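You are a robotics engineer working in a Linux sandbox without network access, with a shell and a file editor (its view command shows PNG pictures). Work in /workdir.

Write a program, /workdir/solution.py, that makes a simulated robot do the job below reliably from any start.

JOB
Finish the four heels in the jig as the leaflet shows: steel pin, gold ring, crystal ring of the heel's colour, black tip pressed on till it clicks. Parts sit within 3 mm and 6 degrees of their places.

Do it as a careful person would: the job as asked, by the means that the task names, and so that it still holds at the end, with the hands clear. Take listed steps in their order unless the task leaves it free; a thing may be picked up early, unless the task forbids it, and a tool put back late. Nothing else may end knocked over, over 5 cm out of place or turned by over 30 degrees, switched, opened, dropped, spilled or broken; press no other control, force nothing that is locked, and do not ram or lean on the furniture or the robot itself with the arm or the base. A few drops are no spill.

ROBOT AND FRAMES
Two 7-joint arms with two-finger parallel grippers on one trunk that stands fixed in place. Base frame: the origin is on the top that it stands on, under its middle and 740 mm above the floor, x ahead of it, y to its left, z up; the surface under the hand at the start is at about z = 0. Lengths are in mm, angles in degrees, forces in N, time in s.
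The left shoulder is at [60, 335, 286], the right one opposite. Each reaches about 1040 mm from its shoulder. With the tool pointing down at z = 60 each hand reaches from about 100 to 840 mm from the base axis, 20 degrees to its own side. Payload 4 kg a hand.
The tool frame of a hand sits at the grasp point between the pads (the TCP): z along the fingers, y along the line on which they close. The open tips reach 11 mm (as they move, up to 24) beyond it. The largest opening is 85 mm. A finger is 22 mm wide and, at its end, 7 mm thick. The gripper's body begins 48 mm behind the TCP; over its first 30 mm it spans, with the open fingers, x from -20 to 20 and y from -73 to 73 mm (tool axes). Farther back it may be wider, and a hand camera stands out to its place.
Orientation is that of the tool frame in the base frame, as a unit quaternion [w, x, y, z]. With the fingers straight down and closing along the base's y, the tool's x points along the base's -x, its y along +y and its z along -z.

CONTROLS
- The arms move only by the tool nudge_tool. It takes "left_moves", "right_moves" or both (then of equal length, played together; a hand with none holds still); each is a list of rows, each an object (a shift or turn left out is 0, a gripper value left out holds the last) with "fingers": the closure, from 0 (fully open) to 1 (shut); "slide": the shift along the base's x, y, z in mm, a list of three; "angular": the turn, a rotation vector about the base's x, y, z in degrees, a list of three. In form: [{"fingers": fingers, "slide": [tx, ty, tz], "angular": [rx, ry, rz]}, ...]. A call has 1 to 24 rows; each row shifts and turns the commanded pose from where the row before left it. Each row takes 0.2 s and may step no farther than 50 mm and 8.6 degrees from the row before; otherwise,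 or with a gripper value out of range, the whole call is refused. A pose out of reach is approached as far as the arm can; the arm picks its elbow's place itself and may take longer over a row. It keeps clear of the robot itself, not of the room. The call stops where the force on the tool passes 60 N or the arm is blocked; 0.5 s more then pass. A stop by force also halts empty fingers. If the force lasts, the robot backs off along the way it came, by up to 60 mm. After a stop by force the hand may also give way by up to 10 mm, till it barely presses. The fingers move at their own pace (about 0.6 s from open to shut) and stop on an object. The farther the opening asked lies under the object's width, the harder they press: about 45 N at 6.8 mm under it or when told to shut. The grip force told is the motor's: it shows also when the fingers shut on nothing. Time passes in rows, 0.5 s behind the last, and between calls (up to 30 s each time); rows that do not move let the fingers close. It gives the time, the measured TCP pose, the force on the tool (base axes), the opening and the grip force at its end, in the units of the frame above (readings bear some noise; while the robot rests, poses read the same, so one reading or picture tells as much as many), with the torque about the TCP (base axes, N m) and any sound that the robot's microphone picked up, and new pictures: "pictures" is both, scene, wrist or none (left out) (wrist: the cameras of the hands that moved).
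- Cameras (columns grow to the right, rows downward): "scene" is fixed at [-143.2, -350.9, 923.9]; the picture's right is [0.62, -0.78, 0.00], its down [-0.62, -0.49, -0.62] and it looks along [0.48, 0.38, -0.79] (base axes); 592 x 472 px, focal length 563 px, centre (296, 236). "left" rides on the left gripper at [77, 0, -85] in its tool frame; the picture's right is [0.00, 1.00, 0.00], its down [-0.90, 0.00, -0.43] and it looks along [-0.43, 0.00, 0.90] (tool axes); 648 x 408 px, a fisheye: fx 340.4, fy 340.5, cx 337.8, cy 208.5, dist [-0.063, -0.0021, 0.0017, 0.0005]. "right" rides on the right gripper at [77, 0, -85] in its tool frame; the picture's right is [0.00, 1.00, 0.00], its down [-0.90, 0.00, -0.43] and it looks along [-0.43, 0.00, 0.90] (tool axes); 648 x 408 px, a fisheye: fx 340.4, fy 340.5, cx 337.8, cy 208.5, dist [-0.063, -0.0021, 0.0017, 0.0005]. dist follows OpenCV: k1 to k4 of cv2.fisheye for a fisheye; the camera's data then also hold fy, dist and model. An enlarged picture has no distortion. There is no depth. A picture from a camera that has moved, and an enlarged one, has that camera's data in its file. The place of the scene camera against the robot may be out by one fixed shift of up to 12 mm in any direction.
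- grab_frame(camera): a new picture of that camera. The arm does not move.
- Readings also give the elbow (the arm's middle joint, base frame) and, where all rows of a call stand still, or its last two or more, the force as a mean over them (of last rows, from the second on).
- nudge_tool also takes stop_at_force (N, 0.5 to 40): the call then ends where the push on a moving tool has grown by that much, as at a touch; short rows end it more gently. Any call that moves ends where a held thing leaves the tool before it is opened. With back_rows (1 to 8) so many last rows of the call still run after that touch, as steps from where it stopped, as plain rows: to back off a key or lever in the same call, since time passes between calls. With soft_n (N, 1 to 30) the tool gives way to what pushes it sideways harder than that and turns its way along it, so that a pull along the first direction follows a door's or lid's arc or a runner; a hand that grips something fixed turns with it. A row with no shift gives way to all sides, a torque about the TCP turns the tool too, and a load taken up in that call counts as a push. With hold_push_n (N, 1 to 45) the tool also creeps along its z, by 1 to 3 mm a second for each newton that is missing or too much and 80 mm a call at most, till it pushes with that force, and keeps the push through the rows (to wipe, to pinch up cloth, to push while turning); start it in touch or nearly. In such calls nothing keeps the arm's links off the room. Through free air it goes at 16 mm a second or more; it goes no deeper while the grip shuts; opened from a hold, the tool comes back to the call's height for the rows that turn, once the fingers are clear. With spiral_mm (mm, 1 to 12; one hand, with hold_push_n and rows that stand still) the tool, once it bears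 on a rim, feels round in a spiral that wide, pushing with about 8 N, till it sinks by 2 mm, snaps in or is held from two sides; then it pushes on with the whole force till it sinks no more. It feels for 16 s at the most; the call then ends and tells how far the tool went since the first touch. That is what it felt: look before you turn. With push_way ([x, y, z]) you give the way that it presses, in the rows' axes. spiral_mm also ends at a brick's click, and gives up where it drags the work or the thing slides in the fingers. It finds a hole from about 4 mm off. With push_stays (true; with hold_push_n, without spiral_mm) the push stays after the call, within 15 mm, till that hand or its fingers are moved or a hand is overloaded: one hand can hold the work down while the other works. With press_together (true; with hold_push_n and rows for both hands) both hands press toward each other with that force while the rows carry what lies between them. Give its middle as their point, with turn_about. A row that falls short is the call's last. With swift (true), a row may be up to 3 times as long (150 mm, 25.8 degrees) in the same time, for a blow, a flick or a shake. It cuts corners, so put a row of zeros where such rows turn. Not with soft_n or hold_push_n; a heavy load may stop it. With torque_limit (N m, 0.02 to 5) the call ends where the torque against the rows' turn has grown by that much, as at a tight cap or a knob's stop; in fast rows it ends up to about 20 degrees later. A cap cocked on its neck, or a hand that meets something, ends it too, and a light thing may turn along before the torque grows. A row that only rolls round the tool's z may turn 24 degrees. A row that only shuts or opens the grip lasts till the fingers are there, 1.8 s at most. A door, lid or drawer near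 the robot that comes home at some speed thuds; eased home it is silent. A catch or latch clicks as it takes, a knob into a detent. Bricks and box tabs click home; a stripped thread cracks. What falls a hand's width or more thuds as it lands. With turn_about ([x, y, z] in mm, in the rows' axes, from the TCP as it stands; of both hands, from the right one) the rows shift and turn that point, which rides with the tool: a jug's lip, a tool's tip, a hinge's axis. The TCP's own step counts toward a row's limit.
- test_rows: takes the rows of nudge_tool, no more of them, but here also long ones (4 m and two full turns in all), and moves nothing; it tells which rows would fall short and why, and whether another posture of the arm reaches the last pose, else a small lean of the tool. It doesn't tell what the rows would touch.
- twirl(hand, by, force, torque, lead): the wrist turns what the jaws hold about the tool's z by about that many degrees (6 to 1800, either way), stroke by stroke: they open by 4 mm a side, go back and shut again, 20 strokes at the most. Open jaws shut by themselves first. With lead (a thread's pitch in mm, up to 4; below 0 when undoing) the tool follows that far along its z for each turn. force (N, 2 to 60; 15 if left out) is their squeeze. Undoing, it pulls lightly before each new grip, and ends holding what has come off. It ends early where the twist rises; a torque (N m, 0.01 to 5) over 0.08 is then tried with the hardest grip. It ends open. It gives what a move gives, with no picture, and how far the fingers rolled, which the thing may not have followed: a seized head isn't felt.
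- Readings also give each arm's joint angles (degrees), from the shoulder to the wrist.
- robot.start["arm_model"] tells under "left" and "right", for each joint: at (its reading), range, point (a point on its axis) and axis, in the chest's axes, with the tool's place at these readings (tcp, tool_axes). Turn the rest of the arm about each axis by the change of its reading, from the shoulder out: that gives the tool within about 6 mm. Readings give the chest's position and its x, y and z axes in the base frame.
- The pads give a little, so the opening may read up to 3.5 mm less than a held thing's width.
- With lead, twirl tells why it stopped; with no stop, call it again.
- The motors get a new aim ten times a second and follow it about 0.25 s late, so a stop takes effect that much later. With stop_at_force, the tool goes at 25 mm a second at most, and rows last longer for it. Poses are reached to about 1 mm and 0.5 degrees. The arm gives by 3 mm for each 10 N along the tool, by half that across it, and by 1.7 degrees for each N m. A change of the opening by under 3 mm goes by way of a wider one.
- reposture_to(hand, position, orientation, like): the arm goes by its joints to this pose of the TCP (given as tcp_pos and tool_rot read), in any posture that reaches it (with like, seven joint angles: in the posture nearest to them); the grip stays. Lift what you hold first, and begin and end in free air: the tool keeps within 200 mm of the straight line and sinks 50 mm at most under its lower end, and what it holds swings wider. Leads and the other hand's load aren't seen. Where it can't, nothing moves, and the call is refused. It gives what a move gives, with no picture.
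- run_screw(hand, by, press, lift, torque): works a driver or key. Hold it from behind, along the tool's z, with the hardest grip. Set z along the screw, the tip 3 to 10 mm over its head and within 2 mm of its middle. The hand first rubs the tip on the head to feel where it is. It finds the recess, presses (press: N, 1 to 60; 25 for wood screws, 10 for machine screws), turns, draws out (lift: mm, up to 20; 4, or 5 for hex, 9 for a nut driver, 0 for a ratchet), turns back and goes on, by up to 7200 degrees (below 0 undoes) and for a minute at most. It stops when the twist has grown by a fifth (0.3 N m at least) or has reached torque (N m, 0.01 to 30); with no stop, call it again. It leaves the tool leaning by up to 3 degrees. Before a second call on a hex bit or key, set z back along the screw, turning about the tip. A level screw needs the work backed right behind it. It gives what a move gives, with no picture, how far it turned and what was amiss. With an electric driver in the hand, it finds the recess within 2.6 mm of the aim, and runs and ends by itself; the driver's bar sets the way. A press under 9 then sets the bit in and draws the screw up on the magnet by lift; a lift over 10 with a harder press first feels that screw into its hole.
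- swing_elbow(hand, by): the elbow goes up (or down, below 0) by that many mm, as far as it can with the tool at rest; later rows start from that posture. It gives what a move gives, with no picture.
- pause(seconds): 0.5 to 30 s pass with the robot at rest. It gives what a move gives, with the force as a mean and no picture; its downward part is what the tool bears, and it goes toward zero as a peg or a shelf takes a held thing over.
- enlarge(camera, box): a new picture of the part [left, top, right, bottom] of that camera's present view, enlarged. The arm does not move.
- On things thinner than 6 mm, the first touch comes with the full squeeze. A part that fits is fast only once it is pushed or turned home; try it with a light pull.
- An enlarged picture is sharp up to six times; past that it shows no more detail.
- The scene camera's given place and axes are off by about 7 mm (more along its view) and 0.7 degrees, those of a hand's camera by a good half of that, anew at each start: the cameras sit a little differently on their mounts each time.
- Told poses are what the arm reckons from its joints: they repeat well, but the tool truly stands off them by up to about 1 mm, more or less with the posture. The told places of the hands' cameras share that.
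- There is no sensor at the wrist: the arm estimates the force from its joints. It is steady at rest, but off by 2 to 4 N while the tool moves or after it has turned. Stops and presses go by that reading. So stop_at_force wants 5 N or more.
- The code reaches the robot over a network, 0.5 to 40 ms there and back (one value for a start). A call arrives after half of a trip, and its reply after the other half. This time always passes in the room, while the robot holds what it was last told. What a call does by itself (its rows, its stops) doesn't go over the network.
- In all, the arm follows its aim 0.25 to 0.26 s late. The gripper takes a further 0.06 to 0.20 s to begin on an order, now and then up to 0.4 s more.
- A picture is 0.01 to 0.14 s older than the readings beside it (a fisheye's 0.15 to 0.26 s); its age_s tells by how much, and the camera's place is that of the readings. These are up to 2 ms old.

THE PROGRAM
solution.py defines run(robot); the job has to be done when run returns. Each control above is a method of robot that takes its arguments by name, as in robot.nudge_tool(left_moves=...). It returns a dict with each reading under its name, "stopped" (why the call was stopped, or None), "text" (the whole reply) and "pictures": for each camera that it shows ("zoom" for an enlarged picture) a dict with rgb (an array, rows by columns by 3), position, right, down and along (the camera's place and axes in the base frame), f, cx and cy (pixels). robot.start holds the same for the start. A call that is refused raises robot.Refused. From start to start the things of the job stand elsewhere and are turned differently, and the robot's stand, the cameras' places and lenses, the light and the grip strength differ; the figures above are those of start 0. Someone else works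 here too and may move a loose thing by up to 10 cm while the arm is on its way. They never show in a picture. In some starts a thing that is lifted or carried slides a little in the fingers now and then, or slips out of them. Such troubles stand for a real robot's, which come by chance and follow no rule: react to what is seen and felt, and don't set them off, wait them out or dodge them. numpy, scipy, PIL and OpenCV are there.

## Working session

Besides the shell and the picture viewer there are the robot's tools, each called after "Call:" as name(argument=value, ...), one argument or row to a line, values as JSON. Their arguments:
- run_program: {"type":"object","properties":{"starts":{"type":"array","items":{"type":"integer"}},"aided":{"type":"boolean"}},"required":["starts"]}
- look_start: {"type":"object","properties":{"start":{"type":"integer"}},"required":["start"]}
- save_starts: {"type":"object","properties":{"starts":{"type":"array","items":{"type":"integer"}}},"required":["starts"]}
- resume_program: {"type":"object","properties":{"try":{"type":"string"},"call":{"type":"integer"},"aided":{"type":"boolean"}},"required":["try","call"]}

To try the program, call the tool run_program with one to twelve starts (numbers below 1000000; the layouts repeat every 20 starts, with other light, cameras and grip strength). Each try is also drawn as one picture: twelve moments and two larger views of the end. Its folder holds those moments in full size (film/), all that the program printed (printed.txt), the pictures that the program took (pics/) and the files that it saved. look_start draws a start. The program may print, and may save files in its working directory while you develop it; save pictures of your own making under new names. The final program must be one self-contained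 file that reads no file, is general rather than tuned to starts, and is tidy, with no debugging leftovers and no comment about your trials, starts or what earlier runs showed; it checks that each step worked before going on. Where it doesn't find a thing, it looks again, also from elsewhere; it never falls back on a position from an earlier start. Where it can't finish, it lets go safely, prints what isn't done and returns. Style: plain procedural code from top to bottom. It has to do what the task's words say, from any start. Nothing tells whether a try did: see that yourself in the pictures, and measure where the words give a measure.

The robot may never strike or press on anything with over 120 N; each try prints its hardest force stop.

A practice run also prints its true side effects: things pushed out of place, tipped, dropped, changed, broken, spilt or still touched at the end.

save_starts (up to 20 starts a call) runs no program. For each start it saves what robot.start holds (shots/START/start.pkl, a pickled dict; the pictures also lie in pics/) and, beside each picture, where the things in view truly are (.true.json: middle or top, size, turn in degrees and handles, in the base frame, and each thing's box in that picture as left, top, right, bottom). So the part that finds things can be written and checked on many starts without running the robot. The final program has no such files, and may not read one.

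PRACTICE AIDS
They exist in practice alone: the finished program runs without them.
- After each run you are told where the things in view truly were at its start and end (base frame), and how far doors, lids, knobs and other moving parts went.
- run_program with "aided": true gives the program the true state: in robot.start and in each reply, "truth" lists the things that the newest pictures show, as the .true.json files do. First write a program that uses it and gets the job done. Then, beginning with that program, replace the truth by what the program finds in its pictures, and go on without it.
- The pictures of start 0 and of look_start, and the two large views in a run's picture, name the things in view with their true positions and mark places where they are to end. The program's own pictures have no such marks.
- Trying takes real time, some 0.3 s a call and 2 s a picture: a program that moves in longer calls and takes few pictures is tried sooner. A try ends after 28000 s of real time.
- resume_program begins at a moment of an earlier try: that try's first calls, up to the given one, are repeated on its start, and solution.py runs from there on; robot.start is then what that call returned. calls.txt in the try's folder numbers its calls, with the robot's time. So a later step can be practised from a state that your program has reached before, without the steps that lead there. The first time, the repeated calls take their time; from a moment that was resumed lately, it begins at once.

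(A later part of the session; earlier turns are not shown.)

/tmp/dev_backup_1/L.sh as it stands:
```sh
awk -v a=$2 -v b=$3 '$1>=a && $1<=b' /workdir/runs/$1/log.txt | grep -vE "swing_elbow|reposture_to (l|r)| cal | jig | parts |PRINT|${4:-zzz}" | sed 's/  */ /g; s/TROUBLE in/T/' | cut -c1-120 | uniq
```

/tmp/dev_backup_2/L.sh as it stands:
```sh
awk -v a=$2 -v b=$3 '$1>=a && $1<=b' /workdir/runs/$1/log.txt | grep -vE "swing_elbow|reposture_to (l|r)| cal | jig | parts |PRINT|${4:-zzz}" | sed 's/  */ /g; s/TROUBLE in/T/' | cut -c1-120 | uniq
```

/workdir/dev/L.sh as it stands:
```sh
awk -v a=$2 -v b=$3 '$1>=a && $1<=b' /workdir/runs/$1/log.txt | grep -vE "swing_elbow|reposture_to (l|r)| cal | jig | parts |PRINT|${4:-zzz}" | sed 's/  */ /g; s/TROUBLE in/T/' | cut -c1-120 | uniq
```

```bash
cd /workdir/dev; cat p4_task.py
```

```text
# ---------------------------------------------------------------- measuring

def best_fit(shape, guesses, views, reach, slack, gates=None, tries=3):
    found = search(shape, guesses, views, reach, gates)[:tries]
    return max((refine(shape, pose, views, slack) for _, pose in found), key=lambda fit: fit[1])


def colour_share(name, pose, views, levels=(0.3, 0.6, 1)):
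    """How much of a part's picture has the part's colour."""
    part = PARTS[name]
    radius = 0.7 * min(part["radius"], 9)
    points = apply(pose, np.vstack([circle(radius, part["height"] * level, 16) for level in levels]))
    values = np.concatenate([sample(colours(view)[colour_of(name)].astype(np.float32),
                                    project(view, points))[in_sight(view, points)] for view in views])
    return values.sum() / max(len(values), 1)


def resting(part, at, tilt=0, way=0, spin=0):
    """The pose of a part that stands, leans or lies at a place of the table."""
    lift = part["height"] / 2 * abs(np.cos(np.radians(tilt))) + min(part["radius"], 9) * np.sin(np.radians(tilt))
    middle = frame((at[0], at[1], floor_under(at) + lift), UP * way) @ frame(turn=(0, tilt, 0))
    return middle @ frame(-UP * part["height"] / 2, UP * spin)


def measure_standing_pin(guess, views):
    pose, share = best_fit(PIN_IN_BLOCK, [guess], views, 14, (3, 3, 2, 1.5, 1.5, 0.01))
    if share < 0.6 or abs(pose - guess)[2, 3] > 5:
        raise Trouble("no steel pin shows where it was expected")
    return pose


def measure_pin(thing, views):
    """The pose of a pin that stands in the block, or lies or stands elsewhere."""
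    at = thing["at"]
    if "slot" in thing:
        return measure_standing_pin(frame(at - UP * PIN["height"] / 2), views)
    slanted, upright = (gleams(view, np.append(at[:2], floor_under(at) + 3), 26, 0.5) for view in views)
    for score, middle, way in upright:
        second = max([other for other, there, _ in slanted if length(there - middle) < 16], default=0.15)
        if score + second > 0.66 and not is_trim(middle, way):
            z = floor_under(middle + np.outer((-6, 0, 6), heading(way))).max() + PIN["radius"]
            middle = on_level(views[-1], project(views[-1], middle), z)
            return frame(middle, UP * way) @ frame(turn=(0, 90, 0)) @ frame(-UP * PIN["height"] / 2)
    return measure_standing_pin(resting(PIN, at), views)


def measure_loose(thing, views):
    """The pose of a loose part, which may stand, lean or lie."""
    name, part, at = thing["name"], PARTS[thing["name"]], thing["at"]
    if part is PIN:
        return measure_pin(thing, views)
    gates = [colours(view)[colour_of(name)] for view in views]
    spins = range(0, 360, 15) if part is HEEL else [0]
    standing = [resting(part, at, spin=spin) for spin in spins] + [resting(part, at, 180)] * (part is TIP)
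    leaning = [resting(part, at, tilt, way, spin)
               for tilt in part["tilts"] for way in range(0, 360, part["ways"]) for spin in spins[::3]]
    best = (None, 0)
    for guesses, give, tries in ((standing, 0.5, 3), (leaning, 10, 8)):
        slack = (4, 4, 4, give, give, 20 if part is HEEL else 0.01)
        pose, share = best_fit(part["shape"], guesses, views, part["radius"] + 8, slack, gates, tries)
        if part is HEEL:
            guesses = [pose @ frame(turn=UP * spin) for spin in spins]
            pose, share = best_fit(part["shape"], guesses, views, 3, slack, gates)
        if share > best[1] + 0.04 and colour_share(name, pose, views) > 0.4 and -3 < middle_of(name, pose)[2] < 70:
            best = pose, share
        if best[1] > 0.78:
            break
    pose, share = best
    if share < 0.55:
        raise failure(views[-1]["tool"], f"no {name} shows where it was expected")
    return upended(name, pose) if part is not HEEL and pose[2, 2] < 0 else pose


def facing(pose, view):
    """How squarely a view sees a part's top (1) or its foot (-1)."""
    return unit(view["camera"][:3, 3] - apply(pose, 6 * UP)) @ pose[:3, 2]


def with_bore_at_foot(name, pose, view):
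    """The pose of a tip, upended if the picture shows that its dark bore is at the other end."""
    pose = pose if facing(pose, view) > 0 else upended(name, pose)
    middle, face = (np.median(sample(view["rgb"].mean(-1), project(view, apply(pose, circle(radius, TIP["height"])))))
                    for radius in (1.7, 6))
    return upended(name, pose) if middle < 0.75 * face else pose


def with_flat_side_right(pose, views):
    """The pose of a heel, spun by the quarter turns that make the outline of its foot fit best."""
    slack = (2, 2, 2, 0.5, 0.5, 15)
    poses = [best_fit(HEEL["shape"], [pose @ frame(turn=UP * (spin + more)) for more in (-30, -15, 0, 15, 30)],
                      views[-2:], 3, slack, tries=2)[0] for spin in (90, 180, 270)]
    return max([pose] + poses, key=lambda pose: sum(refine(HEEL_FOOT, pose, [view], (1, 1, 1, 0.5, 0.5, 3))[1]
                                                    for view in views))


def measure_again(shape, pose, view):
    """How far a part lies off the pose that other views gave."""
    guess = search(shape, [pose], [view], 6)[0][1]
    guess = placed(pose, on_level(view, project(view, guess[:3, 3]), pose[2, 3]))
    found, share = refine(shape, guess, [view], (2, 2, 0.01, 0.01, 0.01, 0.01), (1.5, 1, 0.5), frame(guess[:3, 3]))
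    if share < 0.4:
        raise Trouble("the part no longer shows at its place")
    return (found - pose)[:3, 3]


def measure_load(load, view):
    """The pose of the held part in the tool frame; it may have slid down, spun or tipped between the pads."""
    part, tool = PARTS[load["name"]], view["tool"]
    pose, shape = tool @ load["gripped"], PIN_ENDS if part is PIN and load["slot"] is None else part["shape"]
    axes = placed(pointed(tool, -pose[:3, 2]), apply(pose, UP * part["grip"]))
    maps = edge_maps(view, axes[:3, 3], density=4)
    spins = range(-40, 41, 5) if part is HEEL else [0]
    sinkings = np.arange(-0.7 * part["span"], 2.2 * part["span"], 1.5)
    fits = [(0.3, tool @ load["pose"])]
    for tips in ([0], [-24, -18, -12, -8, -4, 4, 8, 12, 18, 24]):
        guesses = [axes @ frame(turn=(0, tip, 0)) @ frame(UP * sunk, UP * spin) @ inverse(axes) @ pose
                   for tip, sunk, spin in product(tips, sinkings, spins)]
        guesses.sort(key=lambda guess: -slide_outline(shape, guess, view, *maps, 0)[0])
        for guess in [pose] + guesses[:4]:
            slack = (0.5, 0.3, 1.5, 0.5, 3 if any(tips) else 0.7, 10 if part is HEEL else 0.01)
            found, share = refine(shape, guess, [view], slack, (1, 0.7, 0.5, 0.5), axes)
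            # Seen end on, a part's two rims fall together, so that such a pose fits too easily.
            doubt = any(tips) * (0.3 if facing(found, view) > 0.99 else 0.08) + 0.03 * (guess is not pose)
            fits.append((share - doubt, found))
        if max(merit for merit, _ in fits) > 0.75:
            break
    return inverse(tool) @ max(fits, key=lambda fit: fit[0])[1]


def measure_pocket(place, views):
    """The pose that a heel takes in an empty pocket, or None."""
    shape = dict(JIG, edges=JIG["edges"].copy())
    shape["edges"][:, 0] -= (POCKETS[place], BORE_Y, 0)
    guesses = [seat_of(place) @ frame(turn=UP * turn) for turn in (-3, 0, 3)]
    pose, share = best_fit(shape, guesses, views, 10, (4, 4, 4, 1.5, 1.5, 3))
    return pose if share > 0.5 and abs(pose[2, 3] - MAT_TOP - 12) < 12 else None


def measure_stack(place, count, views):
    """The pose of the heel in a pocket if its stack shows that many parts, or else None."""
    name = part_for(place, min(count, 4) - 1)
    pose, share = best_fit(STACKS[count], [seat_of(place)], views, 10, (3, 3, 2, 0.7, 0.7, 0.5))
    _, top = refine(TOPS[count], pose, views[:1], (0.4, 0.4, 0.3, 0.01, 0.01, 0.01), (1.2, 0.7, 0.5, 0.5))
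    covered = colour_share(name, pose @ frame(UP * PARTS[name]["rest"]), views[1:], [1]) < 0.4
    fits = share > 0.45 and top > 0.48 and abs(pose - seat_of(place))[2, 3] < 4
    return pose if fits and covered == (count == 5) else None


def measure_pin_head(seat, views):
    """How far the top of the pin stands off its heel's axis."""
    guess = seat @ frame(UP * PIN["rest"])
    pose, share = refine(PIN_HEAD, guess, views[-1:], (0.7, 0.7, 0.1, 0.01, 0.01, 0.01), (0.9, 0.6, 0.4))
    return (pose - guess)[:3, 3] * (share > 0.5)


# ---------------------------------------------------------------- looking round

def survey(elsewhere):
    """Look over the whole table, and note the furniture, the jig, the block and the loose parts."""
    views = []
    for hand, lanes in (("right", range(-360, 0, 120)), ("left", range(840, -1, -120))):
        park(OTHER[hand])
        set_fingers(hand, OPEN)
        own = []
        for y in lanes:
            own.append(look_from_above(hand, 270 if (y // 120 + elsewhere) % 2 else 420, y + 30 * elsewhere))
            if "before" not in own[-1] and ROBOT["calibrated"][hand] < 0.94 - 0.02 * len(own):
                calibrate(hand)
        ROBOT["greys"][hand] = grey_of(own)
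        views += [dict(view, camera=view["tool"] @ ROBOT["mounts"][hand], grey=ROBOT["greys"][hand]) for view in own]
    if "mat" not in WORLD:
        spot_furniture(views)
    if "mat" not in WORLD:
        raise Trouble("the mat does not show")
    note_jig(views)
    block = spot_block(views)
    if block is not None:
        WORLD["block"] = block
    spot_parts(views)


def note_jig(views):
    jig = spot_jig(views)
    if jig is None:
        raise Trouble("the jig does not show")
    WORLD["jig"] = jig
    WORLD["seats"] = [pointed(frame((x, BORE_Y, seat[2, 3])), seat[:3, 2]) for x, seat in zip(POCKETS, WORLD["seats"])]
    if "labels" not in WORLD:
        maps, points = top_maps(views, jig[2, 3], ("pink", "purple"))
        local = apply(inverse(jig), points)[..., :2]
        spots = [(abs(local - (x, LABEL_Y)) < (20, 6)).all(-1) for x in POCKETS]
        WORLD["labels"] = [max(maps, key=lambda colour: maps[colour][spot].sum()) for spot in spots]


def note_seat(place, count, seat):
    """Note a pocket's pose and how many parts it holds; an empty one also tells where its empty neighbours are."""
    WORLD["done"][place] = count
    for other, x in enumerate(POCKETS):
        if other == place or abs(other - place) == 1 and count == WORLD["done"][other] == 0:
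            WORLD["seats"][other] = inverse(WORLD["jig"]) @ seat @ frame((x - POCKETS[place], 0, 0))


def look_at_place(hand, place, pose):
    """Measure a pocket and count the parts in it, with the hand turned as in pose; returns the views."""
    done, upright = WORLD["done"][place], pointed(pose, -UP)
    for attempt, (turned, slant) in enumerate(((pose, 33), (upright, 40), (pose, 25), (upright, 30))):
        top = apply(seat_of(place), UP * stack_height(place))
        point, radius = (top - 14 * UP, 32) if done else (apply(seat_of(place), (0, -10, 4)), 50)
        views = [look_past_fingers(hand, turned, point, radius, slant),
                 look_past_fingers(hand, turned, point, radius * 0.8, 5, top[2] + 15)]
        for count in [done + 1] * (0 < done < 5) + [done] + [done - 1] * (done > 1 and attempt > 0):
            seat = measure_stack(place, count, views) if count else measure_pocket(place, views)
            if seat is not None:
                note_seat(place, count, seat)
                if count != done:
                    raise Trouble(f"pocket {place + 1} holds {count} parts, not {done}")
                return views
        x, y = WORLD["jig"][:2, 3]
        note_jig([look_from_above(hand, np.clip(x + side, 250, 450), y + side) for side in (-50, 50)])
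    if done == 1:
        WORLD["done"][place] = 0
    raise Trouble(f"pocket {place + 1} does not show as it should")


# ---------------------------------------------------------------- picking up

LEANS = np.array([*range(-150, -29, 15), -20, -10, 0, 10, 20, *range(30, 151, 15), 180])
PAD_SHIFTS = np.array([-7, 0, 7])
GRIPS = np.array([[[tool_at((0, 0, 0), turn, lean) @ frame((shift, 0, 0)) for shift in PAD_SHIFTS]
                   for lean in LEANS] for turn in range(0, 360, 15)])
PAD_TIP = 24
FLOOR_GAP = 0.8
HOVER = 45
PLAY, LEAST_PLAY = 18, 8


def goal_of(name, place):
    return seat_of(place) @ frame(UP * PARTS[name]["rest"])


def grips_on(part, pose, play):
    """Tool poses that grip a part where it lies, with the pads just off the floor, and their flaws."""
    tip, inner, outer = finger_reach(part["width"]), part["width"] / 2, (part["width"] + play) / 2 + 5
    grips = pose @ frame(UP * part["grip"]) @ GRIPS @ frame(UP * (part["depth"] - tip))
    rim = [(x, tip) for x in (-7, -3, 3, 7)] + [(x, tip - back) for x in (-11, 11) for back in (0, 4, 8, 12)]
    corners = carried(grips, [(x, y, z) for x, z in rim for y in (-outer, -inner, inner, outer)])
    closing = grips[..., :3, 1]
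    lift = np.maximum((floor_under(corners) + FLOOR_GAP - corners[..., 2]).max(-1), 0)
    grips[..., :3, 3] += lift[..., None] * unit(UP - closing * closing[..., 2:])
    line = apply(pose, np.outer(part["grip"] + np.linspace(-1, 1, 17) * part["span"], UP))
    local = carried(inverse(grips), line)
    covered = np.mean((abs(local[..., 0]) < 10) & (local[..., 2] < tip - 1), axis=-1)
    leaning = np.interp(LEANS, (-60, -30, 0, 20, 30, 60, 90), (3, 1.8, 1, 0, 0.2, 1.5, 2.5))
    flaws = 3 * (1 - covered) + 4 * abs(closing[..., 2]) + leaning[:, None] + 0.03 * abs(PAD_SHIFTS)
    if part is HEEL:
        flaws += 3 * ((GRIPS[..., 1, 0] < -0.45) & (LEANS[:, None] > 0))
    if part is not PIN:
        flaws += abs(closing[..., 2]) * np.interp(covered, (0.3, 0.65), (50, 0))
    if "of" in part:
        askew = abs(GRIPS[..., 0, 1]) / part["leeway"]
        flaws += np.where(askew < 1, 3.6 * askew + np.interp(covered, (0.3, 0.7), (8, 0)), np.inf)
    return grips, np.where(covered < 0.3, np.inf, flaws)


def overhangs(part, pose, grips):
    """Whether the pads reach so far down the part that they would meet what it is set on."""
    local = carried(inverse(grips), apply(pose, circle(5, part["bare"], 8)))
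    return ((abs(local[..., 0]) < 11) & (local[..., 2] < PAD_TIP)).any(-1)


def tilt_on_mat(part, lean):
    """The least tilt at which a part that is held at this lean can be put on the mat."""
    if part is HEEL and -64 < lean < 83:
        return 0
    return next(tilt for tilt in (0, part["tilts"][-1], -part["tilts"][-1], 180, -180) if -38 < lean - tilt < 68)


def ways_to_hold(name, pose):
    """A part as it is and, if it lies or leans, also from any side, upended and by its two ends: (name, pose)."""
    part, tilt = PARTS[name], angle(pose[:3, 2], UP)
    if part is HEEL or not 5 < tilt < 175:
        return [(name, pose)]
    way = np.degrees(np.arctan2(pose[1, 2], pose[0, 2]))
    pose = frame(pose[:3, 3], UP * way) @ frame(turn=(0, tilt, 0))
    ways = [(name, pose)]
    if part is not PIN:
        ways.append(("tilted " + name, frame(middle_of(name, pose) - UP * 5, UP * way)))
    if tilt > 60 and part is not TIP:
        ways.append((name, upended(name, pose)))
    if abs(tilt - 90) < 20:
        ways.append(("lying " + name, frame(middle_of(name, pose) - UP * part["width"] / 2, UP * (way - 90))))
    return ways


def plan_grip(name, pose, place, any_turn):
    """The best hand, opening and grip for a part, and whether that grip leads straight to its place."""
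    part, plans = PARTS[name], []
    soft, tilt = litter(middle_of(name, pose)), angle(pose[:3, 2], UP)
    left_at = np.abs([tilt_on_mat(part, lean) for lean in LEANS])
    aside = np.where(left_at == 90 if part is PIN else left_at <= max(tilt - 30, 0), 12, 22)[:, None]
    handy = (abs(LEANS)[:, None] <= (105 if part is PIN else 60)) & (part is not HEEL or tilt < 45)
    ends = goal_of(name, place) @ frame(UP * part["grip"]) @ GRIPS @ frame(UP * (part["depth"] - PAD_TIP))
    for hand in SHOULDERS:
        placing = effort(hand, ends, hand_balls(part["width"] + PLAY), fixtures(hand, place), soft)
        placing += 2 * strain(hand, frame(UP * 60) @ ends) ** 4
        placing = placing.min(axis=0) + np.zeros(placing.shape) if any_turn else placing
        for (held, way), play in product(ways_to_hold(name, pose), (PLAY, LEAST_PLAY)):
            opening = PARTS[held]["width"] + play
            grips, cost = grips_on(PARTS[held], way, play)
            direct = handy & (placing < aside) & ~overhangs(part, way, grips) & (held == name)
            cost += np.where(direct, placing, aside) if held == name else np.where(left_at, 27, 15)[:, None]
            cost += effort(hand, grips, hand_balls(opening), fixtures(hand), soft) + 2 * (play < PLAY)
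            cost += 2 * strain(hand, frame(UP * 110) @ grips) ** 4 + detour(tool_pose(hand), grips) + parked(hand)
            best = np.unravel_index(cost.argmin(), cost.shape)
            plans.append({"cost": cost[best], "hand": hand, "name": held, "pose": way, "grip": grips[best],
                          "opening": opening, "direct": direct[best]})
    plan = min(plans, key=lambda plan: plan["cost"])
    if not np.isfinite(plan["cost"]):
        raise Trouble(f"no hand can grip the {name}")
    return plan


def promise(thing):
    """How likely a loose part is there; places that were tried in vain count less."""
    misses = sum(name == thing["name"] and length(at - thing["at"]) < 15 for name, at in WORLD["tried"])
    return thing["likely"] * 0.4 ** misses


def ready(plan):
    """Park the other hand and open this one for the grip."""
    park(OTHER[plan["hand"]])
    if abs(reading(plan["hand"], "grip_width") - plan["opening"]) > 2:
        set_fingers(plan["hand"], plan["opening"])
    return plan["hand"], plan["grip"]


def hover_over(hand, grip, at, radius):
    """Bring the open fingers over a loose part; returns a close-up of it."""
    travel(hand, shifted(grip, UP * HOVER))
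    return close_up(hand, at, radius)


def inspect(thing, place):
    """Look closely at what may be a loose part; returns its pose."""
    name, part, at = thing["name"], PARTS[thing["name"]], thing["at"]
    foot = at[2] - part["height"] / 2 if "slot" in thing else floor_under(at)
    hand, grip = ready(plan_grip(name, frame((at[0], at[1], foot + 8)), place, True))
    radius, sight = 20 + part["height"] / 2, apply(grip, NOMINAL_MOUNT[:3, 3]) + UP * HOVER - at
    views = [look_past_fingers(hand, grip, at, radius, 0)] if part is HEEL else []
    views.append(look_past_fingers(hand, grip, at, radius, 33, not_from=sight))
    if part is PIN and "slot" not in thing:
        views.append(look_past_fingers(hand, grip, at, radius + 10, 0, 80))
    else:
        views.append(hover_over(hand, grip, at, radius))
    pose = measure_loose(thing, views[-2:])
    if part is HEEL:
        pose = with_flat_side_right(pose, views)
    if part is TIP:
        if max(abs(facing(pose, view)) for view in views) < 0.45:
            views.append(look_past_fingers(hand, grip, at, radius, 50, axis=pose[:3, 2]))
        pose = with_bore_at_foot(name, pose, max(views, key=lambda view: abs(facing(pose, view))))
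    return pose


def find_part(name, place):
    """Inspect what may be a part of that name, the likeliest first; returns it, its pose and a plan to grip it."""
    things = sorted((thing for thing in loose_parts() if thing["name"] == name), key=promise, reverse=True)
    for thing in things[:6]:
        sure = promise(thing) > 0.7
        WORLD["tried"].append((name, thing["at"]))
        try:
            pose = inspect(thing, place)
            return thing, pose, plan_grip(name, pose, place, PARTS[name] is not HEEL)
        except Trouble:
            if sure:
                raise
    raise Trouble(f"no {name} is in sight and in reach")


def grasp(plan, shift, on_floor):
    """Lower the fingers round a part, to the floor if it is that thin, and shut them; returns its pose in them."""
    hand, name, part = plan["hand"], plan["name"], PARTS[plan["name"]]
    pose, grip = shifted(plan["pose"], shift), shifted(plan["grip"], shift)
    travel(hand, shifted(grip, UP * 35))
    if feel(hand, (shifted(grip, UP * 5) - tool_pose(hand))[:3, 3], 4):
        raise failure(grip, f"a finger met something beside the {name}")
    settle(hand, shifted(grip, UP * 5))
    growth = finger_reach(part["width"]) - finger_reach(plan["opening"])
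    touched = feel(hand, -UP * ((tool_pose(hand) - grip)[2, 3] + (6 + growth) * on_floor))
    if touched and (growth > 1 or not on_floor):
        slide(hand, UP * max(growth, 1.5))
    set_fingers(hand, 0)
    excess = reading(hand, "grip_width") - part["width"]
    if not -min(4.5, part["width"] / 2) < excess < (6 if "of" in part else 2.5):
        set_fingers(hand, plan["opening"])
        raise failure(grip, f"the fingers missed the {name}")
    if touched and on_floor:
        pose = shifted(pose, UP * ((tool_pose(hand) - grip)[2, 3] + FLOOR_GAP))
    held = inverse(tool_pose(hand)) @ pose @ frame(UP * part["grip"])
    return placed(pointed(held, unit(held[:3, 2] * (1, 0, 1))), held[:3, 3] * (1, 0, 1)) @ frame(-UP * part["grip"])


def pick_up(name, place):
    """Find a part, measure it and lift it; returns the hand and whether this grip leads to the place."""
    thing, pose, plan = find_part(name, place)
    part, shift = PARTS[name], np.zeros(3)
    hand, grip = ready(plan)
    lying_pin = part is PIN and abs(pose[2, 2]) < 0.5
    if not lying_pin and (parked(hand) or length(turn_between(tool_pose(hand), grip)) > 20):
        view = hover_over(hand, grip, middle_of(name, pose), 20 + part["height"] / 2)
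        shift = measure_again(PIN_IN_BLOCK if part is PIN else part["shape"], pose, view)
    WORLD["loose"] = [other for other in WORLD["loose"] if other is not thing]
    held = grasp(plan, shift, lying_pin)
    ROBOT["loads"][hand] = {"name": plan["name"], "gripped": held, "pose": held, "slot": thing.get("slot")}
    slide(hand, UP * 30, 7)
    if "slot" not in thing:
        WORLD["tried"].pop()
    return hand, plan["direct"]


# ---------------------------------------------------------------- putting down

def let_go(hand, lift):
    load, ROBOT["loads"][hand] = ROBOT["loads"][hand], None
    WORLD["slots"] = [slot for slot in WORLD["slots"] if slot != load["slot"]]
    set_fingers(hand, PARTS[load["name"]]["width"] + PLAY)
    slide(hand, lift)


def set_aside(hand):
    """Put the held part on a free spot of the mat: standing if the grip allows it, or else lying."""
    load, (mat, half) = ROBOT["loads"][hand], WORLD["mat"]
    lean = np.degrees(np.arctan2(load["pose"][0, 2], -load["pose"][2, 2]))
    lean -= tilt_on_mat(PARTS[load["name"]], lean)
    spots = np.array([frame((x, y, 60)) for x in range(250, 520, 20) for y in range(-200, 700, 20)])
    spots = spots[(abs(apply(inverse(mat), spots[:, :3, 3])[:, :2]) < half - 70).all(-1)]
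    taken = [thing["at"] for thing in loose_parts() if thing["likely"] > 0.45]
    taken += [apply(WORLD["jig"], (x, y, 0)) for x in range(-140, 141, 35) for y in (-35, 35)]
    taken += [apply(WORLD["block"], (x, 0, 0)) for x in range(-70, 71, 35) if "block" in WORLD]
    room = length(spots[:, None, :2, 3] - np.array(taken)[:, :2]).min(-1)
    cost = np.maximum(90 - room, 0) / 10 + length(spots[:, :2, 3] - (350, 60)) / 100
    best = np.argsort(cost)[:25]
    to_tool = frame(-middle_of(load["name"], load["pose"]))
    poses = [raised(hand, tool_at(spot[:3, 3] - 60 * UP, turn, lean) @ to_tool, MAT_TOP + 8)
             for spot in spots[best] for turn in range(0, 360, 20)]
    travel(hand, easiest(hand, poses, np.repeat(cost[best], 18)))
    feel(hand, -UP * 30)
    at = middle_of(load["name"], tool_pose(hand) @ load["pose"])
    slide(hand, UP * 1)
    let_go(hand, UP * 50)
    WORLD["loose"].append({"name": PARTS[load["name"]].get("of", load["name"]), "at": at, "likely": 1.1})


def has_room(hand, pose, place):
    """Whether the hand can take a pose at a pocket and let go there."""
    balls = hand_balls(reading(hand, "grip_width") + LEAST_PLAY)
    return np.isfinite(effort(hand, pose[None], balls, fixtures(hand, place), [])[0])


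def placing_pose(hand, goal, place):
    """The tool pose that brings the held part to goal; a round part may take any turn about its axis."""
    load = ROBOT["loads"][hand]
    if PARTS[load["name"]] is not HEEL:
        goal = placed(pointed(tool_pose(hand) @ load["pose"], goal[:3, 2]), goal[:3, 3])
        poses = np.array([goal @ frame(turn=UP * turn) @ inverse(load["pose"]) for turn in range(0, 360, 10)])
        return easiest(hand, poses, 2 * strain(hand, frame(UP * 60) @ poses) ** 4, place)
    if not has_room(hand, goal @ inverse(load["pose"]), place):
        raise Trouble(f"the {load['name']} cannot be set in with this grip")
    return goal @ inverse(load["pose"])


def push_home(hand, end, axis):
    """Move along -axis to a little past end, going on after a touch while it gives; returns the way left."""
    left = (tool_pose(hand) - end)[:3, 3] @ axis
    for _ in range(4):
        touched = feel(hand, (shifted(end, -3 * axis) - tool_pose(hand))[:3, 3])
        before, left = left, (tool_pose(hand) - end)[:3, 3] @ axis
        if not touched or left < 1 or before - left < 1.2 or ROBOT["clicked"]:
            break
    return left


def fit_on(hand, place):
    """Take the held part to its place, set it in, let go and see that it sits."""
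    load = ROBOT["loads"][hand]
    name, part = load["name"], PARTS[load["name"]]
    entered = 2.5 if part is HEEL else max(4, 0.4 * part["travel"])
    for spin in (0, 5, -5):
        end = placing_pose(hand, goal_of(name, place), place)
        views = look_at_place(hand, place, end)
        middle = middle_of(name, tool_pose(hand) @ load["pose"])
        load["pose"] = measure_load(load, close_up(hand, middle, max(part["radius"], part["height"] / 4) + 14))
        goal = goal_of(name, place) @ frame(turn=UP * spin)
        if WORLD["done"][place] > 1:
            goal = shifted(goal, 0.7 * measure_pin_head(seat_of(place), views))
        if part is not HEEL:
            goal = placed(pointed(tool_pose(hand) @ load["pose"], goal[:3, 2]), goal[:3, 3])
        end, axis = goal @ inverse(load["pose"]), goal[:3, 2]
        if not has_room(hand, end, place):
            continue
        above = shifted(end, axis * (part["travel"] + 4))
        travel(hand, shifted(above, axis * 14))
        feel(hand, (above - tool_pose(hand))[:3, 3], 4)
        settle(hand, above, axis)
        ROBOT["clicked"] = False
        left = push_home(hand, end, axis)
        if left > entered and not ROBOT["clicked"]:
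            command(hand, [{}] * 2, hold_push_n=8, spiral_mm=4, push_way=(-axis).tolist())
            left = (tool_pose(hand) - end)[:3, 3] @ axis
        if part is TIP and left < entered and not ROBOT["clicked"]:
            feel(hand, -axis * 14, 2, 20)
            left = (tool_pose(hand) - end)[:3, 3] @ axis
        if (ROBOT["clicked"] or -2 < left < 1) if part is TIP else left < entered:
            break
        slide(hand, axis * max(part["travel"] + 4 - left, 3))
    else:
        raise Trouble(f"the {name} does not go into its place")
    WORLD["done"][place] += 1
    let_go(hand, axis * 36)
    look_at_place(hand, place, end)


# ---------------------------------------------------------------- the job

def free_hands():
    """Lift the working hand clear, and put down what it holds."""
    for hand in SHOULDERS:
        if not parked(hand):
            pose = tool_pose(hand)
            slide(hand, (raised(hand, pose, SAFE_HEIGHT) - pose)[:3, 3], 20)
            if ROBOT["loads"][hand]:
                set_aside(hand)


def run(robot):
    ROBOT.update(api=robot, reply=robot.start, clicked=False, loads=dict.fromkeys(SHOULDERS),
                 mounts=dict.fromkeys(SHOULDERS, NOMINAL_MOUNT), calibrated=dict.fromkeys(SHOULDERS, 0.5),
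                 greys=dict.fromkeys(SHOULDERS, np.ones(3)), overviews={})
    WORLD.update(loose=[], tried=[], failed=[], slots=[-60, -20, 20, 60], done=[0] * 4, seats=[frame()] * 4)
    for hand in SHOULDERS:
        unwind(hand)
    troubles, in_a_row, fresh = np.zeros((4, 6), int), 0, False
    while troubles.sum() < 24:
        open_places = [place for place, count in enumerate(WORLD["done"]) if count < 5 and troubles[place, count] < 6]
        if not open_places:
            break
        place = min(open_places, key=lambda place: (WORLD["done"][place], troubles[place, WORLD["done"][place]]))
        step = WORLD["done"][place]
        try:
            if not fresh:
                free_hands()
                survey(in_a_row > 0 and in_a_row % 2 == 0)
                fresh = True
            hand, direct = pick_up(part_for(place, step), place)
            in_a_row = 0
            if direct:
                fit_on(hand, place)
            else:
                troubles[place, step] += 1
                set_aside(hand)
        except (Trouble, robot.Refused) as trouble:
            print(f"Heel {place + 1}, step {step + 1}: {trouble}.")
            troubles[place, step] += 1
            in_a_row, fresh = in_a_row + 1, False
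    for hand in sorted(SHOULDERS, key=parked):
        try:
            free_hands()
            park(hand)
        except (Trouble, robot.Refused) as trouble:
            print(f"On clearing the hands: {trouble}.")
    for place, count in enumerate(WORLD["done"]):
        if count < 5:
            print(f"Not done: heel {place + 1} lacks", ", ".join(step.format("").strip() for step in STEPS[count:]))
```

```bash
cd /workdir/dev; cat /workdir/runs/023_start78/printed.txt; bash L.sh 023_start78 660 850 | head -70
```

```text
 665.8 c358 stack 2 1 [151.5 196.7 18.5] t2.5 y-171 0.91 0.96 1.0 pic 96
 665.8 c359 load [-0.1 0.1 -0.9] [-0.1 0. -0. ] 0.8 pic 97
 673.7 c363 push left 4.5 off [-0.2 0.3] F [-0.8 -0.4 0.6] w 5.6 False
 680.8 c369 stack 2 2 [150.7 198.1 19.1] t2.3 y-171 0.91 0.95 1.0 pic 99
 680.8 c369 DONE 2 [2, 2, 2, 1]
 680.8 c369 == choose steel pin [ 480. -165. 39.] 1.0
 680.8 c369 plan right [ 478.9 -169. 70.8] t160.0 y75 lean 20 strain 0.08 cost 0.9 open 24 True 
 689.5 c374 loose [ 480. -164.9 15.8] t0.1 y-0 0.97 pic 101
 689.5 c374 plan right [ 480. -169.1 63.1] t159.9 y90 lean 20 strain 0.00 cost 0.7 open 24 True 
 696.4 c378 grasp 5.9 19.0 [ 480.3 -169.1 63.9]
 698.1 c380 * nudge_tool thud stopped in row 16 (right hand): the held thing left the tool; the commanded pose is now th
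 702.0 c380 T command the steel pin slipped out of the fingers
 745.9 c408 == choose steel pin [242.8 -23.9 13.5] 0.71
 745.9 c408 plan right [245.7 -26.8 64.3] t160.0 y135 lean 20 strain 0.13 cost 2.1 open 24 True 
 778.7 c416 gleam [(0.68, [248.0, -22.0], 156)]
 778.7 c416 gleam [(0.58, [242.0, -25.0], 156)]
 778.7 c416 loose [263.7 -35. 12. ] t90.0 y156 0.97 pic 114
 778.7 c416 plan right [230.9 -20.3 33.8] t180.0 y156 lean 90 strain 0.36 cost 7.2 open 24 True 
 790.0 c421 grasp 5.6 19.9 [231.6 -20.1 33.2]
 808.7 c429 stack 3 2 [ 80.8 188. 16.7] t3.1 y-174 0.81 0.49 1.0 pic 116
 808.7 c429 T look_at_place pocket 4 holds 2 parts, not 1
 829.2 c437 set aside [429.4 59.4 12.2]
```

```bash
cd /workdir/dev; cat p3_move.py
```

```text
# ---------------------------------------------------------------- reach and room

SHOULDERS = {"left": np.array([60.0, 330, 286]), "right": np.array([60.0, -330, 286])}
RESTS = {"left": (230, 720, 300), "right": (320, -540, 300)}
OTHER = {"left": "right", "right": "left"}
UPPER_ARM, FOREARM, WRIST_TO_TCP = 421, 314.5, 309.5
OPEN = 85
SAFE_HEIGHT = 130
ROBOT = {}


class Trouble(Exception):
    """A step did not work out."""


def failure(pose, text):
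    """Note a tool pose that is better avoided from now on; returns the trouble to raise."""
    WORLD["failed"].append(pose)
    return Trouble(text)


def tool_at(position, turn, lean):
    """A tool pose; at a lean of 0 it points down, and more lean brings the camera over the fingers."""
    return frame(position, UP * turn) @ frame(turn=(0, 180 + lean, 0))


def reading(hand, name):
    return np.array(ROBOT["reply"][f"{hand}_{name}"], float)


def tool_pose(hand):
    turn = Rotation.from_quat(np.roll(reading(hand, "tool_rot"), -1)).as_rotvec(degrees=True)
    return frame(reading(hand, "tcp_pos"), turn)


def carried(poses, points):
    """The points, given in the tool frame, for each pose of an array."""
    return np.einsum("...ij,pj->...pi", poses[..., :3, :3], points) + poses[..., None, :3, 3]


def wrist_and_elbow(hand, poses):
    """Where the wrist is, and the elbow at its highest."""
    wrist = poses[..., :3, 3] - WRIST_TO_TCP * poses[..., :3, 2]
    span, way = length(wrist - SHOULDERS[hand])[..., None], unit(wrist - SHOULDERS[hand])
    along = (span ** 2 + UPPER_ARM ** 2 - FOREARM ** 2) / (2 * span)
    rise = np.sqrt(np.maximum(UPPER_ARM ** 2 - along ** 2, 1))
    return wrist, SHOULDERS[hand] + along * way + rise * unit(UP - way * way[..., 2:])


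def bearing(hand, poses):
    """The direction in which the wrist lies from the shoulder."""
    out = wrist_and_elbow(hand, poses)[0] - SHOULDERS[hand]
    return np.degrees(np.arctan2(out[..., 1], out[..., 0]))


def strain(hand, poses):
    """From 0 where the arm is at ease to 1 where a joint is at its limit."""
    wrist, elbow = wrist_and_elbow(hand, poses)
    forearm = unit(wrist - elbow)
    local = np.einsum("...i,...ij->...j", forearm, poses[..., :3, :3])
    twist = angle(np.cross(elbow - SHOULDERS[hand], forearm), np.cross(forearm, poses[..., :3, 2]))
    return np.max([np.interp(length(wrist - SHOULDERS[hand]), (255, 330, 630, 720), (1, 0, 0, 1)),
                   np.interp(angle(forearm, poses[..., :3, 2]), (8, 30, 90, 113), (1, 0, 0, 1)),
                   np.interp(twist, (80, 160), (0, 1)),
                   np.interp(abs(np.degrees(np.arctan2(local[..., 1], local[..., 0]))), (125, 168), (0, 1)),
                   np.interp(abs(bearing(hand, poses)), (90, 125), (0, 1))], axis=0)


def hand_balls(opening, load=None):
    """Balls (x, y, z, radius) in the tool frame that cover a hand, its camera and its load."""
    half, tip = opening / 2, finger_reach(opening)
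    side = [(-6, half + 3.5, tip - 5.5, 5), (6, half + 3.5, tip - 5.5, 5), (-3, half + 6, tip - 18, 8),
            (3, half + 6, tip - 18, 8), (0, half + 10, tip - 33, 14), (0, half + 20, tip - 53, 20),
            (0, 42 + half / 5, -60, 24), (52, 25, -168, 32)]
    balls = side + [(x, -y, z, radius) for x, y, z, radius in side]
    balls += [(0, 0, -90, 44), (0, 0, -130, 50), (0, 0, -180, 54), (0, 0, -240, 56), (0, 0, -305, 62),
              (84, 0, -98, 36), (52, 0, -122, 30)]
    if load:
        part = PARTS[load["name"]]
        balls += [(*apply(load["pose"], UP * z), min(part["radius"], 9))
                  for z in np.linspace(0, part["height"], 2 + int(part["height"] / 10))]
        if part is HEEL:
            balls += [(*point, 10) for point in apply(load["pose"], circle(15, 6, 8))]
    return np.array(balls, float)


def rod(start, end, radius):
    """A solid is a box, given by its pose and half sizes, and widened across its z by a radius."""
    start, end = np.array(start, float), np.array(end, float)
    return pointed(frame((start + end) / 2), unit(end - start)), (0, 0, length(end - start) / 2), radius


def fixtures(hand, but_place=None):
    """The solids that a hand must keep off, with the other arm parked."""
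    other = tool_at(RESTS[OTHER[hand]], 0, 0)
    wrist, elbow = wrist_and_elbow(OTHER[hand], other)
    solids = [(frame((0, 0, -100)), (2000, 2000, 100), 0), (frame((-20, 0, 93)), (90, 26, 10), 0),
              rod((0, 0, -50), (0, 0, 85), 50), rod((0, 0, 100), (-200, 0, 700), 25),
              rod(SHOULDERS[OTHER[hand]], elbow, 55), rod(elbow, wrist, 55), rod(wrist, other[:3, 3], 110)]
    for shoulder in SHOULDERS.values():
        solids += [rod(shoulder - 300 * UP, shoulder, 60), rod(shoulder - 70 * UP, shoulder + 50 * UP, 70)]
    if "mat" in WORLD:
        (mat, half), (leaflet, span) = WORLD["mat"], WORLD["leaflet"]
        solids += [(mat, (*(half - 2), MAT_TOP), 0), (leaflet @ frame((0, 40, 0)), (span, 42, 160), 0),
                   (mat @ frame((0, half[1] + 295, 0)), (2000, 100, 2000), 0)]
        solids += [(pose, (*size, 35), 0) for pose, size in WORLD["cloths"]]
    if "jig" in WORLD:
        solids.append((WORLD["jig"] @ frame((0, 0, -10)), (150, 45, 10), 1))
        for place, x in enumerate(POCKETS):
            solids += [(WORLD["jig"] @ frame((x, 4, 0)), (0, 0, 8), 26),
                       (WORLD["jig"] @ frame((x, 17, 0)), (25, 12, 8), 1)]
            if WORLD["done"][place] and place != but_place:
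                seat = seat_of(place)
                solids += [rod(seat[:3, 3], apply(seat, UP * 25), 22),
                           rod(seat[:3, 3], apply(seat, UP * stack_height(place)), 12)]
    if "block" in WORLD:
        solids.append((WORLD["block"], (80, 23, 20), 1))
    return solids


def litter(but_near=None):
    """The solids of the loose parts."""
    solids = []
    for thing in loose_parts():
        part, foot = PARTS[thing["name"]], thing["at"] * (1, 1, 0)
        if thing["likely"] > 0.45 and (but_near is None or length((foot - but_near)[:2]) > part["radius"] + 10):
            solids.append(rod(foot, thing["at"] + UP * (24 if "slot" in thing else 5), part["radius"] + 2))
            if part is HEEL:
                solids.append(rod(foot, foot + UP * 78, 18))
    return solids


def gaps(poses, balls, solids):
    """For each pose and each solid, how far the nearest ball is from it."""
    centres = carried(poses, balls[:, :3])
    result = np.zeros(poses.shape[:-2] + (len(solids),))
    for number, (pose, half, radius) in enumerate(solids):
        beyond = abs(apply(inverse(pose), centres)) - half
        across = length(np.maximum(beyond[..., :2], 0)) + np.minimum(beyond[..., :2].max(-1), 0) - radius
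        both = np.stack([across, beyond[..., 2]], axis=-1)
        distance = length(np.maximum(both, 0)) + np.minimum(both.max(-1), 0)
        result[..., number] = (distance - balls[:, 3]).min(-1)
    return result


def effort(hand, poses, balls, hard, soft):
    """How awkward each tool pose of an array is; endless where it is out of reach or blocked."""
    strained = strain(hand, poses)
    cost = np.full(strained.shape, np.inf)
    within = strained < 1
    room = gaps(poses[within], balls, hard + soft)
    blocked = np.where(room[:, :len(hard)].min(-1) < 0, np.inf, 0)
    berth = np.array([max(5, radius / 4) for _, _, radius in hard + soft])
    cost[within] = 4 * strained[within] ** 2 + np.exp(-np.maximum(room, -15) / berth).sum(-1) + blocked
    for failed in WORLD["failed"]:
        alike = np.einsum("...ij,ij->...j", poses[..., :3, :3], failed[:3, :3])
        same = (length((poses - failed)[..., :3, 3] * (2, 2, 1)) < 70) & (abs(alike[..., 1]) > 0.92)
        cost += same * np.where(alike[..., 2] > 0.97, 10, 4)
    return cost


def detour(start, poses):
    """A small cost for the way from one pose to each of an array."""
    cosine = (np.einsum("...ij,ij->...", poses[..., :3, :3], start[:3, :3]) - 1) / 2
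    return 0.2 * np.arccos(np.clip(cosine, -1, 1)) + length(poses[..., :3, 3] - start[:3, 3]) / 1500


def balls_of(hand):
    return hand_balls(reading(hand, "grip_width"), ROBOT["loads"][hand])


def easiest(hand, poses, extra=0, but_place=None):
    """The one of these tool poses that suits the hand best."""
    poses = np.array(poses)
    cost = effort(hand, poses, balls_of(hand), fixtures(hand, but_place), litter())
    cost += detour(tool_pose(hand), poses) + extra
    if not np.isfinite(cost).any():
        raise Trouble(f"the {hand} hand has no room or reach there")
    return poses[cost.argmin()]


def raised(hand, pose, height):
    """The pose, lifted till nothing of the hand and its load is under that height."""
    balls = balls_of(hand)
    return shifted(pose, UP * max(0, height - np.min(apply(pose, balls[:, :3])[:, 2] - balls[:, 3])))


def between(start, end, step=35, rounds=0, bulge=(0, 0, 0)):
    """The poses on the way from start to end, with further whole turns and a bulge to one side."""
    tilt = swing(start[:3, 2], end[:3, 2])
    roll = turn_between(pointed(start, end[:3, 2]), end) @ end[:3, 2] + 360 * rounds
    shift, bulge = end[:3, 3] - start[:3, 3], np.array(bulge)
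    count = int(max((length(shift) + 3 * length(bulge)) / step, np.hypot(length(tilt), roll) / 8)) + 1
    return [placed(frame(turn=tilt * t) @ start @ frame(turn=UP * roll * t),
                   start[:3, 3] + t * shift + 4 * t * (1 - t) * bulge) for t in np.arange(1, count + 1) / count]


def routes(hand, start, goal):
    """Ways from start to goal, the plainest first."""
    if length((goal - start)[:2, 3]) < 60 and length(turn_between(start, goal)) < 20:
        yield between(start, goal)
    outward = unit(((start[:3, 3] + goal[:3, 3]) / 2 - SHOULDERS[hand]) * (1, 1, 0))
    for side, drift in ((outward, 0), (np.cross(outward, UP), 0), (outward, 0.4), (np.cross(outward, UP), 0.4)):
        for height in (SAFE_HEIGHT, 210, 300):
            for bulge in np.outer((0, 70, -70, 150, -150, 240), side):
                first, last = (shifted(raised(hand, pose, height), drift * bulge) for pose in (start, goal))
                for rounds in (0, 1, -1):
                    yield between(start, first) + between(first, last, 35, rounds, bulge) + between(last, goal)


# ---------------------------------------------------------------- moving

def command(hand, rows, **options):
    """Play rows; returns whether they were stopped."""
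    reply = ROBOT["reply"] = ROBOT["api"].nudge_tool(**{f"{hand}_moves": rows}, **options)
    ROBOT["clicked"] |= any(sound in str(reply.get("heard")) for sound in ("snap", "click"))
    load = ROBOT["loads"][hand]
    if load and reading(hand, "grip_width") < PARTS[load["name"]]["width"] / 2:
        ROBOT["loads"][hand] = None
        raise Trouble(f"the {load['name']} slipped out of the fingers")
    return bool(reply["stopped"])


def rows_for(hand, path):
    path = [tool_pose(hand), *between(tool_pose(hand), path[0], 45), *path[1:]]
    return [{"slide": (after - before)[:3, 3].tolist(), "angular": turn_between(before, after).tolist()}
            for before, after in zip(path, path[1:])]


def arrived(hand, goal):
    return length((goal - tool_pose(hand))[:3, 3]) < 4 and length(turn_between(tool_pose(hand), goal)) < 2


def follow(hand, path, rest=2, **options):
    """Move along poses as far as the arm can, and rest for some rows; returns whether the move was stopped."""
    for first in range(0, len(path), 21):
        piece = path[first:first + 21]
        if command(hand, rows_for(hand, piece) + [{}] * rest, **options):
            return True
        if not arrived(hand, piece[-1]):
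            break
    return False


def feel(hand, shift, step=2, force=6):
    """Shift the tool slowly till it touches something; returns whether it did."""
    start = tool_pose(hand)
    return follow(hand, between(start, shifted(start, shift), step), 0, stop_at_force=force)


def slide(hand, shift, step=12):
    goal = shifted(tool_pose(hand), shift)
    if all(follow(hand, between(tool_pose(hand), goal, step), 1) for _ in range(2)):
        raise Trouble(f"the {hand} hand was stopped")


def settle(hand, goal, axis=UP):
    """Correct the tool's pose till it is on the line through goal along axis."""
    for attempt in range(6):
        miss = (goal - tool_pose(hand))[:3, 3]
        if length(np.cross(miss, axis)) < 0.25 + 0.06 * attempt and abs(miss @ axis) < 1.5:
            return
        follow(hand, between(tool_pose(hand), shifted(goal, -0.25 * miss * (attempt > 0))), 1)


def set_fingers(hand, opening):
    command(hand, [{"fingers": float(np.clip(1 - opening / OPEN, 0, 1))}] * 2)


def reposture(hand, pose, wrist=(0, 70, 0)):
    """Go by the joints to a pose nearby, with the upper arm untwisted."""
    first = float(bearing(hand, pose)) * (1 if hand == "right" else -1)
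    ROBOT["reply"] = ROBOT["api"].reposture_to(
        hand=hand, position=pose[:3, 3].tolist(), like=[first, 20, 0, 90, *wrist],
        orientation=np.roll(Rotation.from_matrix(pose[:3, :3]).as_quat(), 1).tolist())


def ease_arm(hand):
    """Bring the elbow back up, and untwist the upper arm if there is room for that."""
    pose = tool_pose(hand)
    sag = wrist_and_elbow(hand, pose)[1][2] - reading(hand, "elbow")[2]
    if sag > 15 and abs(reading(hand, "joint angles")[2]) < 75:
        ROBOT["reply"] = ROBOT["api"].swing_elbow(hand=hand, by=float(sag + 5))
    joints = reading(hand, "joint angles").tolist()
    if abs(joints[2]) > 50 and (raised(hand, pose, SAFE_HEIGHT) - pose)[2, 3] < 5:
        lift = (raised(hand, pose, SAFE_HEIGHT + 60) - pose)[:3, 3]
        slide(hand, lift, 35)
        with suppress(ROBOT["api"].Refused):
            reposture(hand, tool_pose(hand), joints[4:])
        slide(hand, -lift, 35)


def is_clear(hand, path, ends=(0, -1)):
    """Whether the hand keeps off everything on a path, or at least comes no nearer than at these ends."""
    room = gaps(np.array([tool_pose(hand), *path]), balls_of(hand), fixtures(hand) + litter())
    return (room > np.minimum(room[list(ends)].min(0) - 2, 6)).all()


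def clear_route(hand, goal):
    """A way to the goal that is clear of everything and, as far as may be, in reach."""
    best, least = None, np.inf
    for path in routes(hand, tool_pose(hand), goal):
        faults = np.sum(strain(hand, np.array(path)) >= 1)
        if faults < least and is_clear(hand, path):
            best, least = path, faults
        if least == 0:
            break
    if best is None:
        raise Trouble(f"the {hand} hand has no clear way")
    return best


def travel(hand, goal):
    """Bring the hand to a pose, in legs between which the arm is eased."""
    for attempt in range(4):
        path = np.array(clear_route(hand, goal))
        swept = np.cumsum(abs(np.diff(bearing(hand, path), prepend=bearing(hand, tool_pose(hand))))) + 0.01
        count = int(swept[-1] / 60) + 1
        for leg in np.split(path, np.searchsorted(swept, swept[-1] * np.arange(1, count) / count)):
            if follow(hand, leg):
                raise failure(goal, f"the {hand} hand was stopped on its way")
            ease_arm(hand)
            if len(leg) and not arrived(hand, leg[-1]):
                break
        if arrived(hand, goal):
            return
        if attempt == 1:
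            unwind(hand)
    raise failure(goal, f"the {hand} hand falls short")


def lift_clear(hand, height):
    """Lift the hand over a height: straight up as far as the arm can, and then at a slant."""
    top = raised(hand, tool_pose(hand), height)
    slide(hand, (top - tool_pose(hand))[:3, 3], 25)
    for shift in [*circle(70, 0, 8), *circle(150, 0, 8), *circle(250, 0, 8)]:
        if tool_pose(hand)[2, 3] > top[2, 3] - 5:
            break
        path = between(tool_pose(hand), shifted(top, shift), 25)
        if is_clear(hand, path, [0]):
            if "every row is in reach" in ROBOT["api"].test_rows(**{f"{hand}_moves": rows_for(hand, path)}):
                follow(hand, path)


def unwind(hand):
    """Lift the hand, and if there is a way, bring the arm's joints near the middle of their ranges."""
    for offset in (None, None, (400, 0, 30), (300, -150, 30), (300, 150, 30), (350, 0, 150)):
        lift_clear(hand, 270)
        pose = tool_pose(hand)
        position = pose[:3, 3] if offset is None else SHOULDERS[hand] + offset
        if pose[2, 3] > 200:
            with suppress(ROBOT["api"].Refused):
                reposture(hand, tool_at(position, 180 + bearing(hand, tool_at(position, 0, 0)), 0))
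                return
        out, roll = wrist_and_elbow(hand, pose)[0] - SHOULDERS[hand], reading(hand, "joint angles")[6]
        looser = shifted(pose, unit(out) * np.clip(450 - length(out), -60, 60)) @ frame(turn=-UP * roll / 2)
        if is_clear(hand, between(pose, looser), [0]):
            follow(hand, between(pose, looser))


def parked(hand):
    return length(reading(hand, "tcp_pos") - RESTS[hand]) < 20


def park(hand):
    if not parked(hand):
        travel(hand, easiest(hand, [tool_at(RESTS[hand], turn, 0) for turn in range(0, 360, 15)]))


# ---------------------------------------------------------------- taking pictures

NOMINAL_MOUNT = frame((77, 0, -85), (0, -25.47, 0)) @ frame(turn=(0, 0, 90))


def view_of(hand, picture):
    told = np.eye(4)
    told[:3, :3] = Rotation.from_matrix(np.column_stack([picture[k] for k in ("right", "down", "along")])).as_matrix()
    tool = placed(told @ inverse(NOMINAL_MOUNT), reading(hand, "tcp_pos"))
    return {"rgb": picture["rgb"].astype(np.float32), "tool": tool, "camera": tool @ ROBOT["mounts"][hand],
            "f": picture["f"], "centre": np.array([picture["cx"], picture["cy"]]), "dist": picture.get("dist"),
            "opening": reading(hand, "grip_width"), "grey": ROBOT["greys"][hand]}


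def lens_of(hand):
    """The whole view of a hand's camera, in the tool frame."""
    return dict(view_of(hand, ROBOT["api"].start["pictures"][hand]), tool=np.eye(4), camera=ROBOT["mounts"][hand])


def snapshot(hand):
    return view_of(hand, ROBOT["api"].grab_frame(camera=hand)["pictures"][hand])


def close_up(hand, point, radius):
    lens, local = lens_of(hand), apply(inverse(tool_pose(hand)), point)
    size = np.array(lens["rgb"].shape[1::-1])
    half = int(np.clip(radius * pixels_per_mm(lens, local), 54, size[1] / 2))
    u, v = np.clip(project(lens, local), half, size - half).astype(int).tolist()
    reply = ROBOT["api"].enlarge(camera=hand, box=[u - half, v - half, u + half, v + half])
    return view_of(hand, reply["pictures"]["zoom"])


def calibrate(hand):
    """Find how the camera sits on the hand, from the edges of the wide open finger pads."""
    pads = apply(tool_pose(hand), [(0, 45, -9), (0, -45, -9)])
    views = [dict(close_up(hand, pad, 28), opening=300) for pad in pads]
    tool, camera = views[0]["tool"], views[0]["camera"]
    shifts = np.mgrid[-16:17, -16:17, -26:27:2].reshape(3, -1).T @ camera[:3, :3].T
    scores = sum(score_shifts(PADS, tool, view, *edge_maps(view, pad, density=2), shifts)
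                 for view, pad in zip(views, pads))
    pose, share = max((refine(PADS, shifted(tool, shift), views, (5, 5, 5, 1, 1, 1), (1, 0.7, 0.5, 0.3, 0.3))
                       for shift in shifts[np.argsort(-scores)[:20]]), key=lambda fit: fit[1])
    if share > ROBOT["calibrated"][hand]:
        ROBOT["mounts"][hand], ROBOT["calibrated"][hand] = inverse(pose) @ camera, share


def look_from_above(hand, x, y):
    """A whole picture from high over a point of the table, with the first one from there under "before"."""
    before, lens = ROBOT["overviews"].get((hand, x, y)), lens_of(hand)
    if before:
        travel(hand, before["tool"])
        return dict(snapshot(hand), before=before)
    poses = [tool_at((x, y, 430), turn, lean) @ frame(-NOMINAL_MOUNT[:3, 3])
             for turn in range(0, 360, 15) for lean in (15, 5, 30)]
    strip = [(ahead, y + side, 0) for ahead in range(40, 780, 60) for side in (-150, 0, 150)]
    hidden = [1 - in_sight(dict(lens, tool=pose, camera=pose @ lens["camera"]), strip).mean() for pose in poses]
    travel(hand, easiest(hand, poses, 10 * np.array(hidden) + np.tile((0, 0.5, 0.5), 24)))
    return ROBOT["overviews"].setdefault((hand, x, y), snapshot(hand))


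def look_past_fingers(hand, pose, point, radius, slant, height=SAFE_HEIGHT, axis=UP, not_from=-UP):
    """A close-up of a point at a slant to an axis; the hand is turned as in pose and stays over the height."""
    pose, lens, balls = raised(hand, pose, height), lens_of(hand), balls_of(hand)
    poses = np.array([shifted(pose, (x, y, z)) for x in range(-160, 161, 16) for y in range(-160, 161, 16)
                      for z in (0, 70)])
    eye, local = lens["camera"][:3, 3], carried(inverse(poses), [point])[:, 0]
    near = balls[balls[:, 2] > -70]
    spread = np.degrees(0.6 * radius / length(local - eye))
    free = angle(near[:, :3] - eye, (local - eye)[:, None]) - np.degrees(near[:, 3] / length(near[:, :3] - eye))
    pixels, size = project(lens, local), lens["rgb"].shape[1::-1]
    border = np.degrees(np.minimum(pixels, size - pixels).min(-1) / lens["f"])
    hidden = np.maximum(spread - np.minimum(free.min(-1), border - 3), 0)
    sights = carried(poses, [eye])[:, 0] - point
    askew = abs(90 - abs(90 - angle(sights, axis)) - slant) / 6 + np.maximum(20 - angle(sights, not_from), 0) / 3
    travel(hand, easiest(hand, poses, hidden + askew + (poses[:, 2, 3] - pose[2, 3]) / 50))
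    return close_up(hand, point, radius)
```

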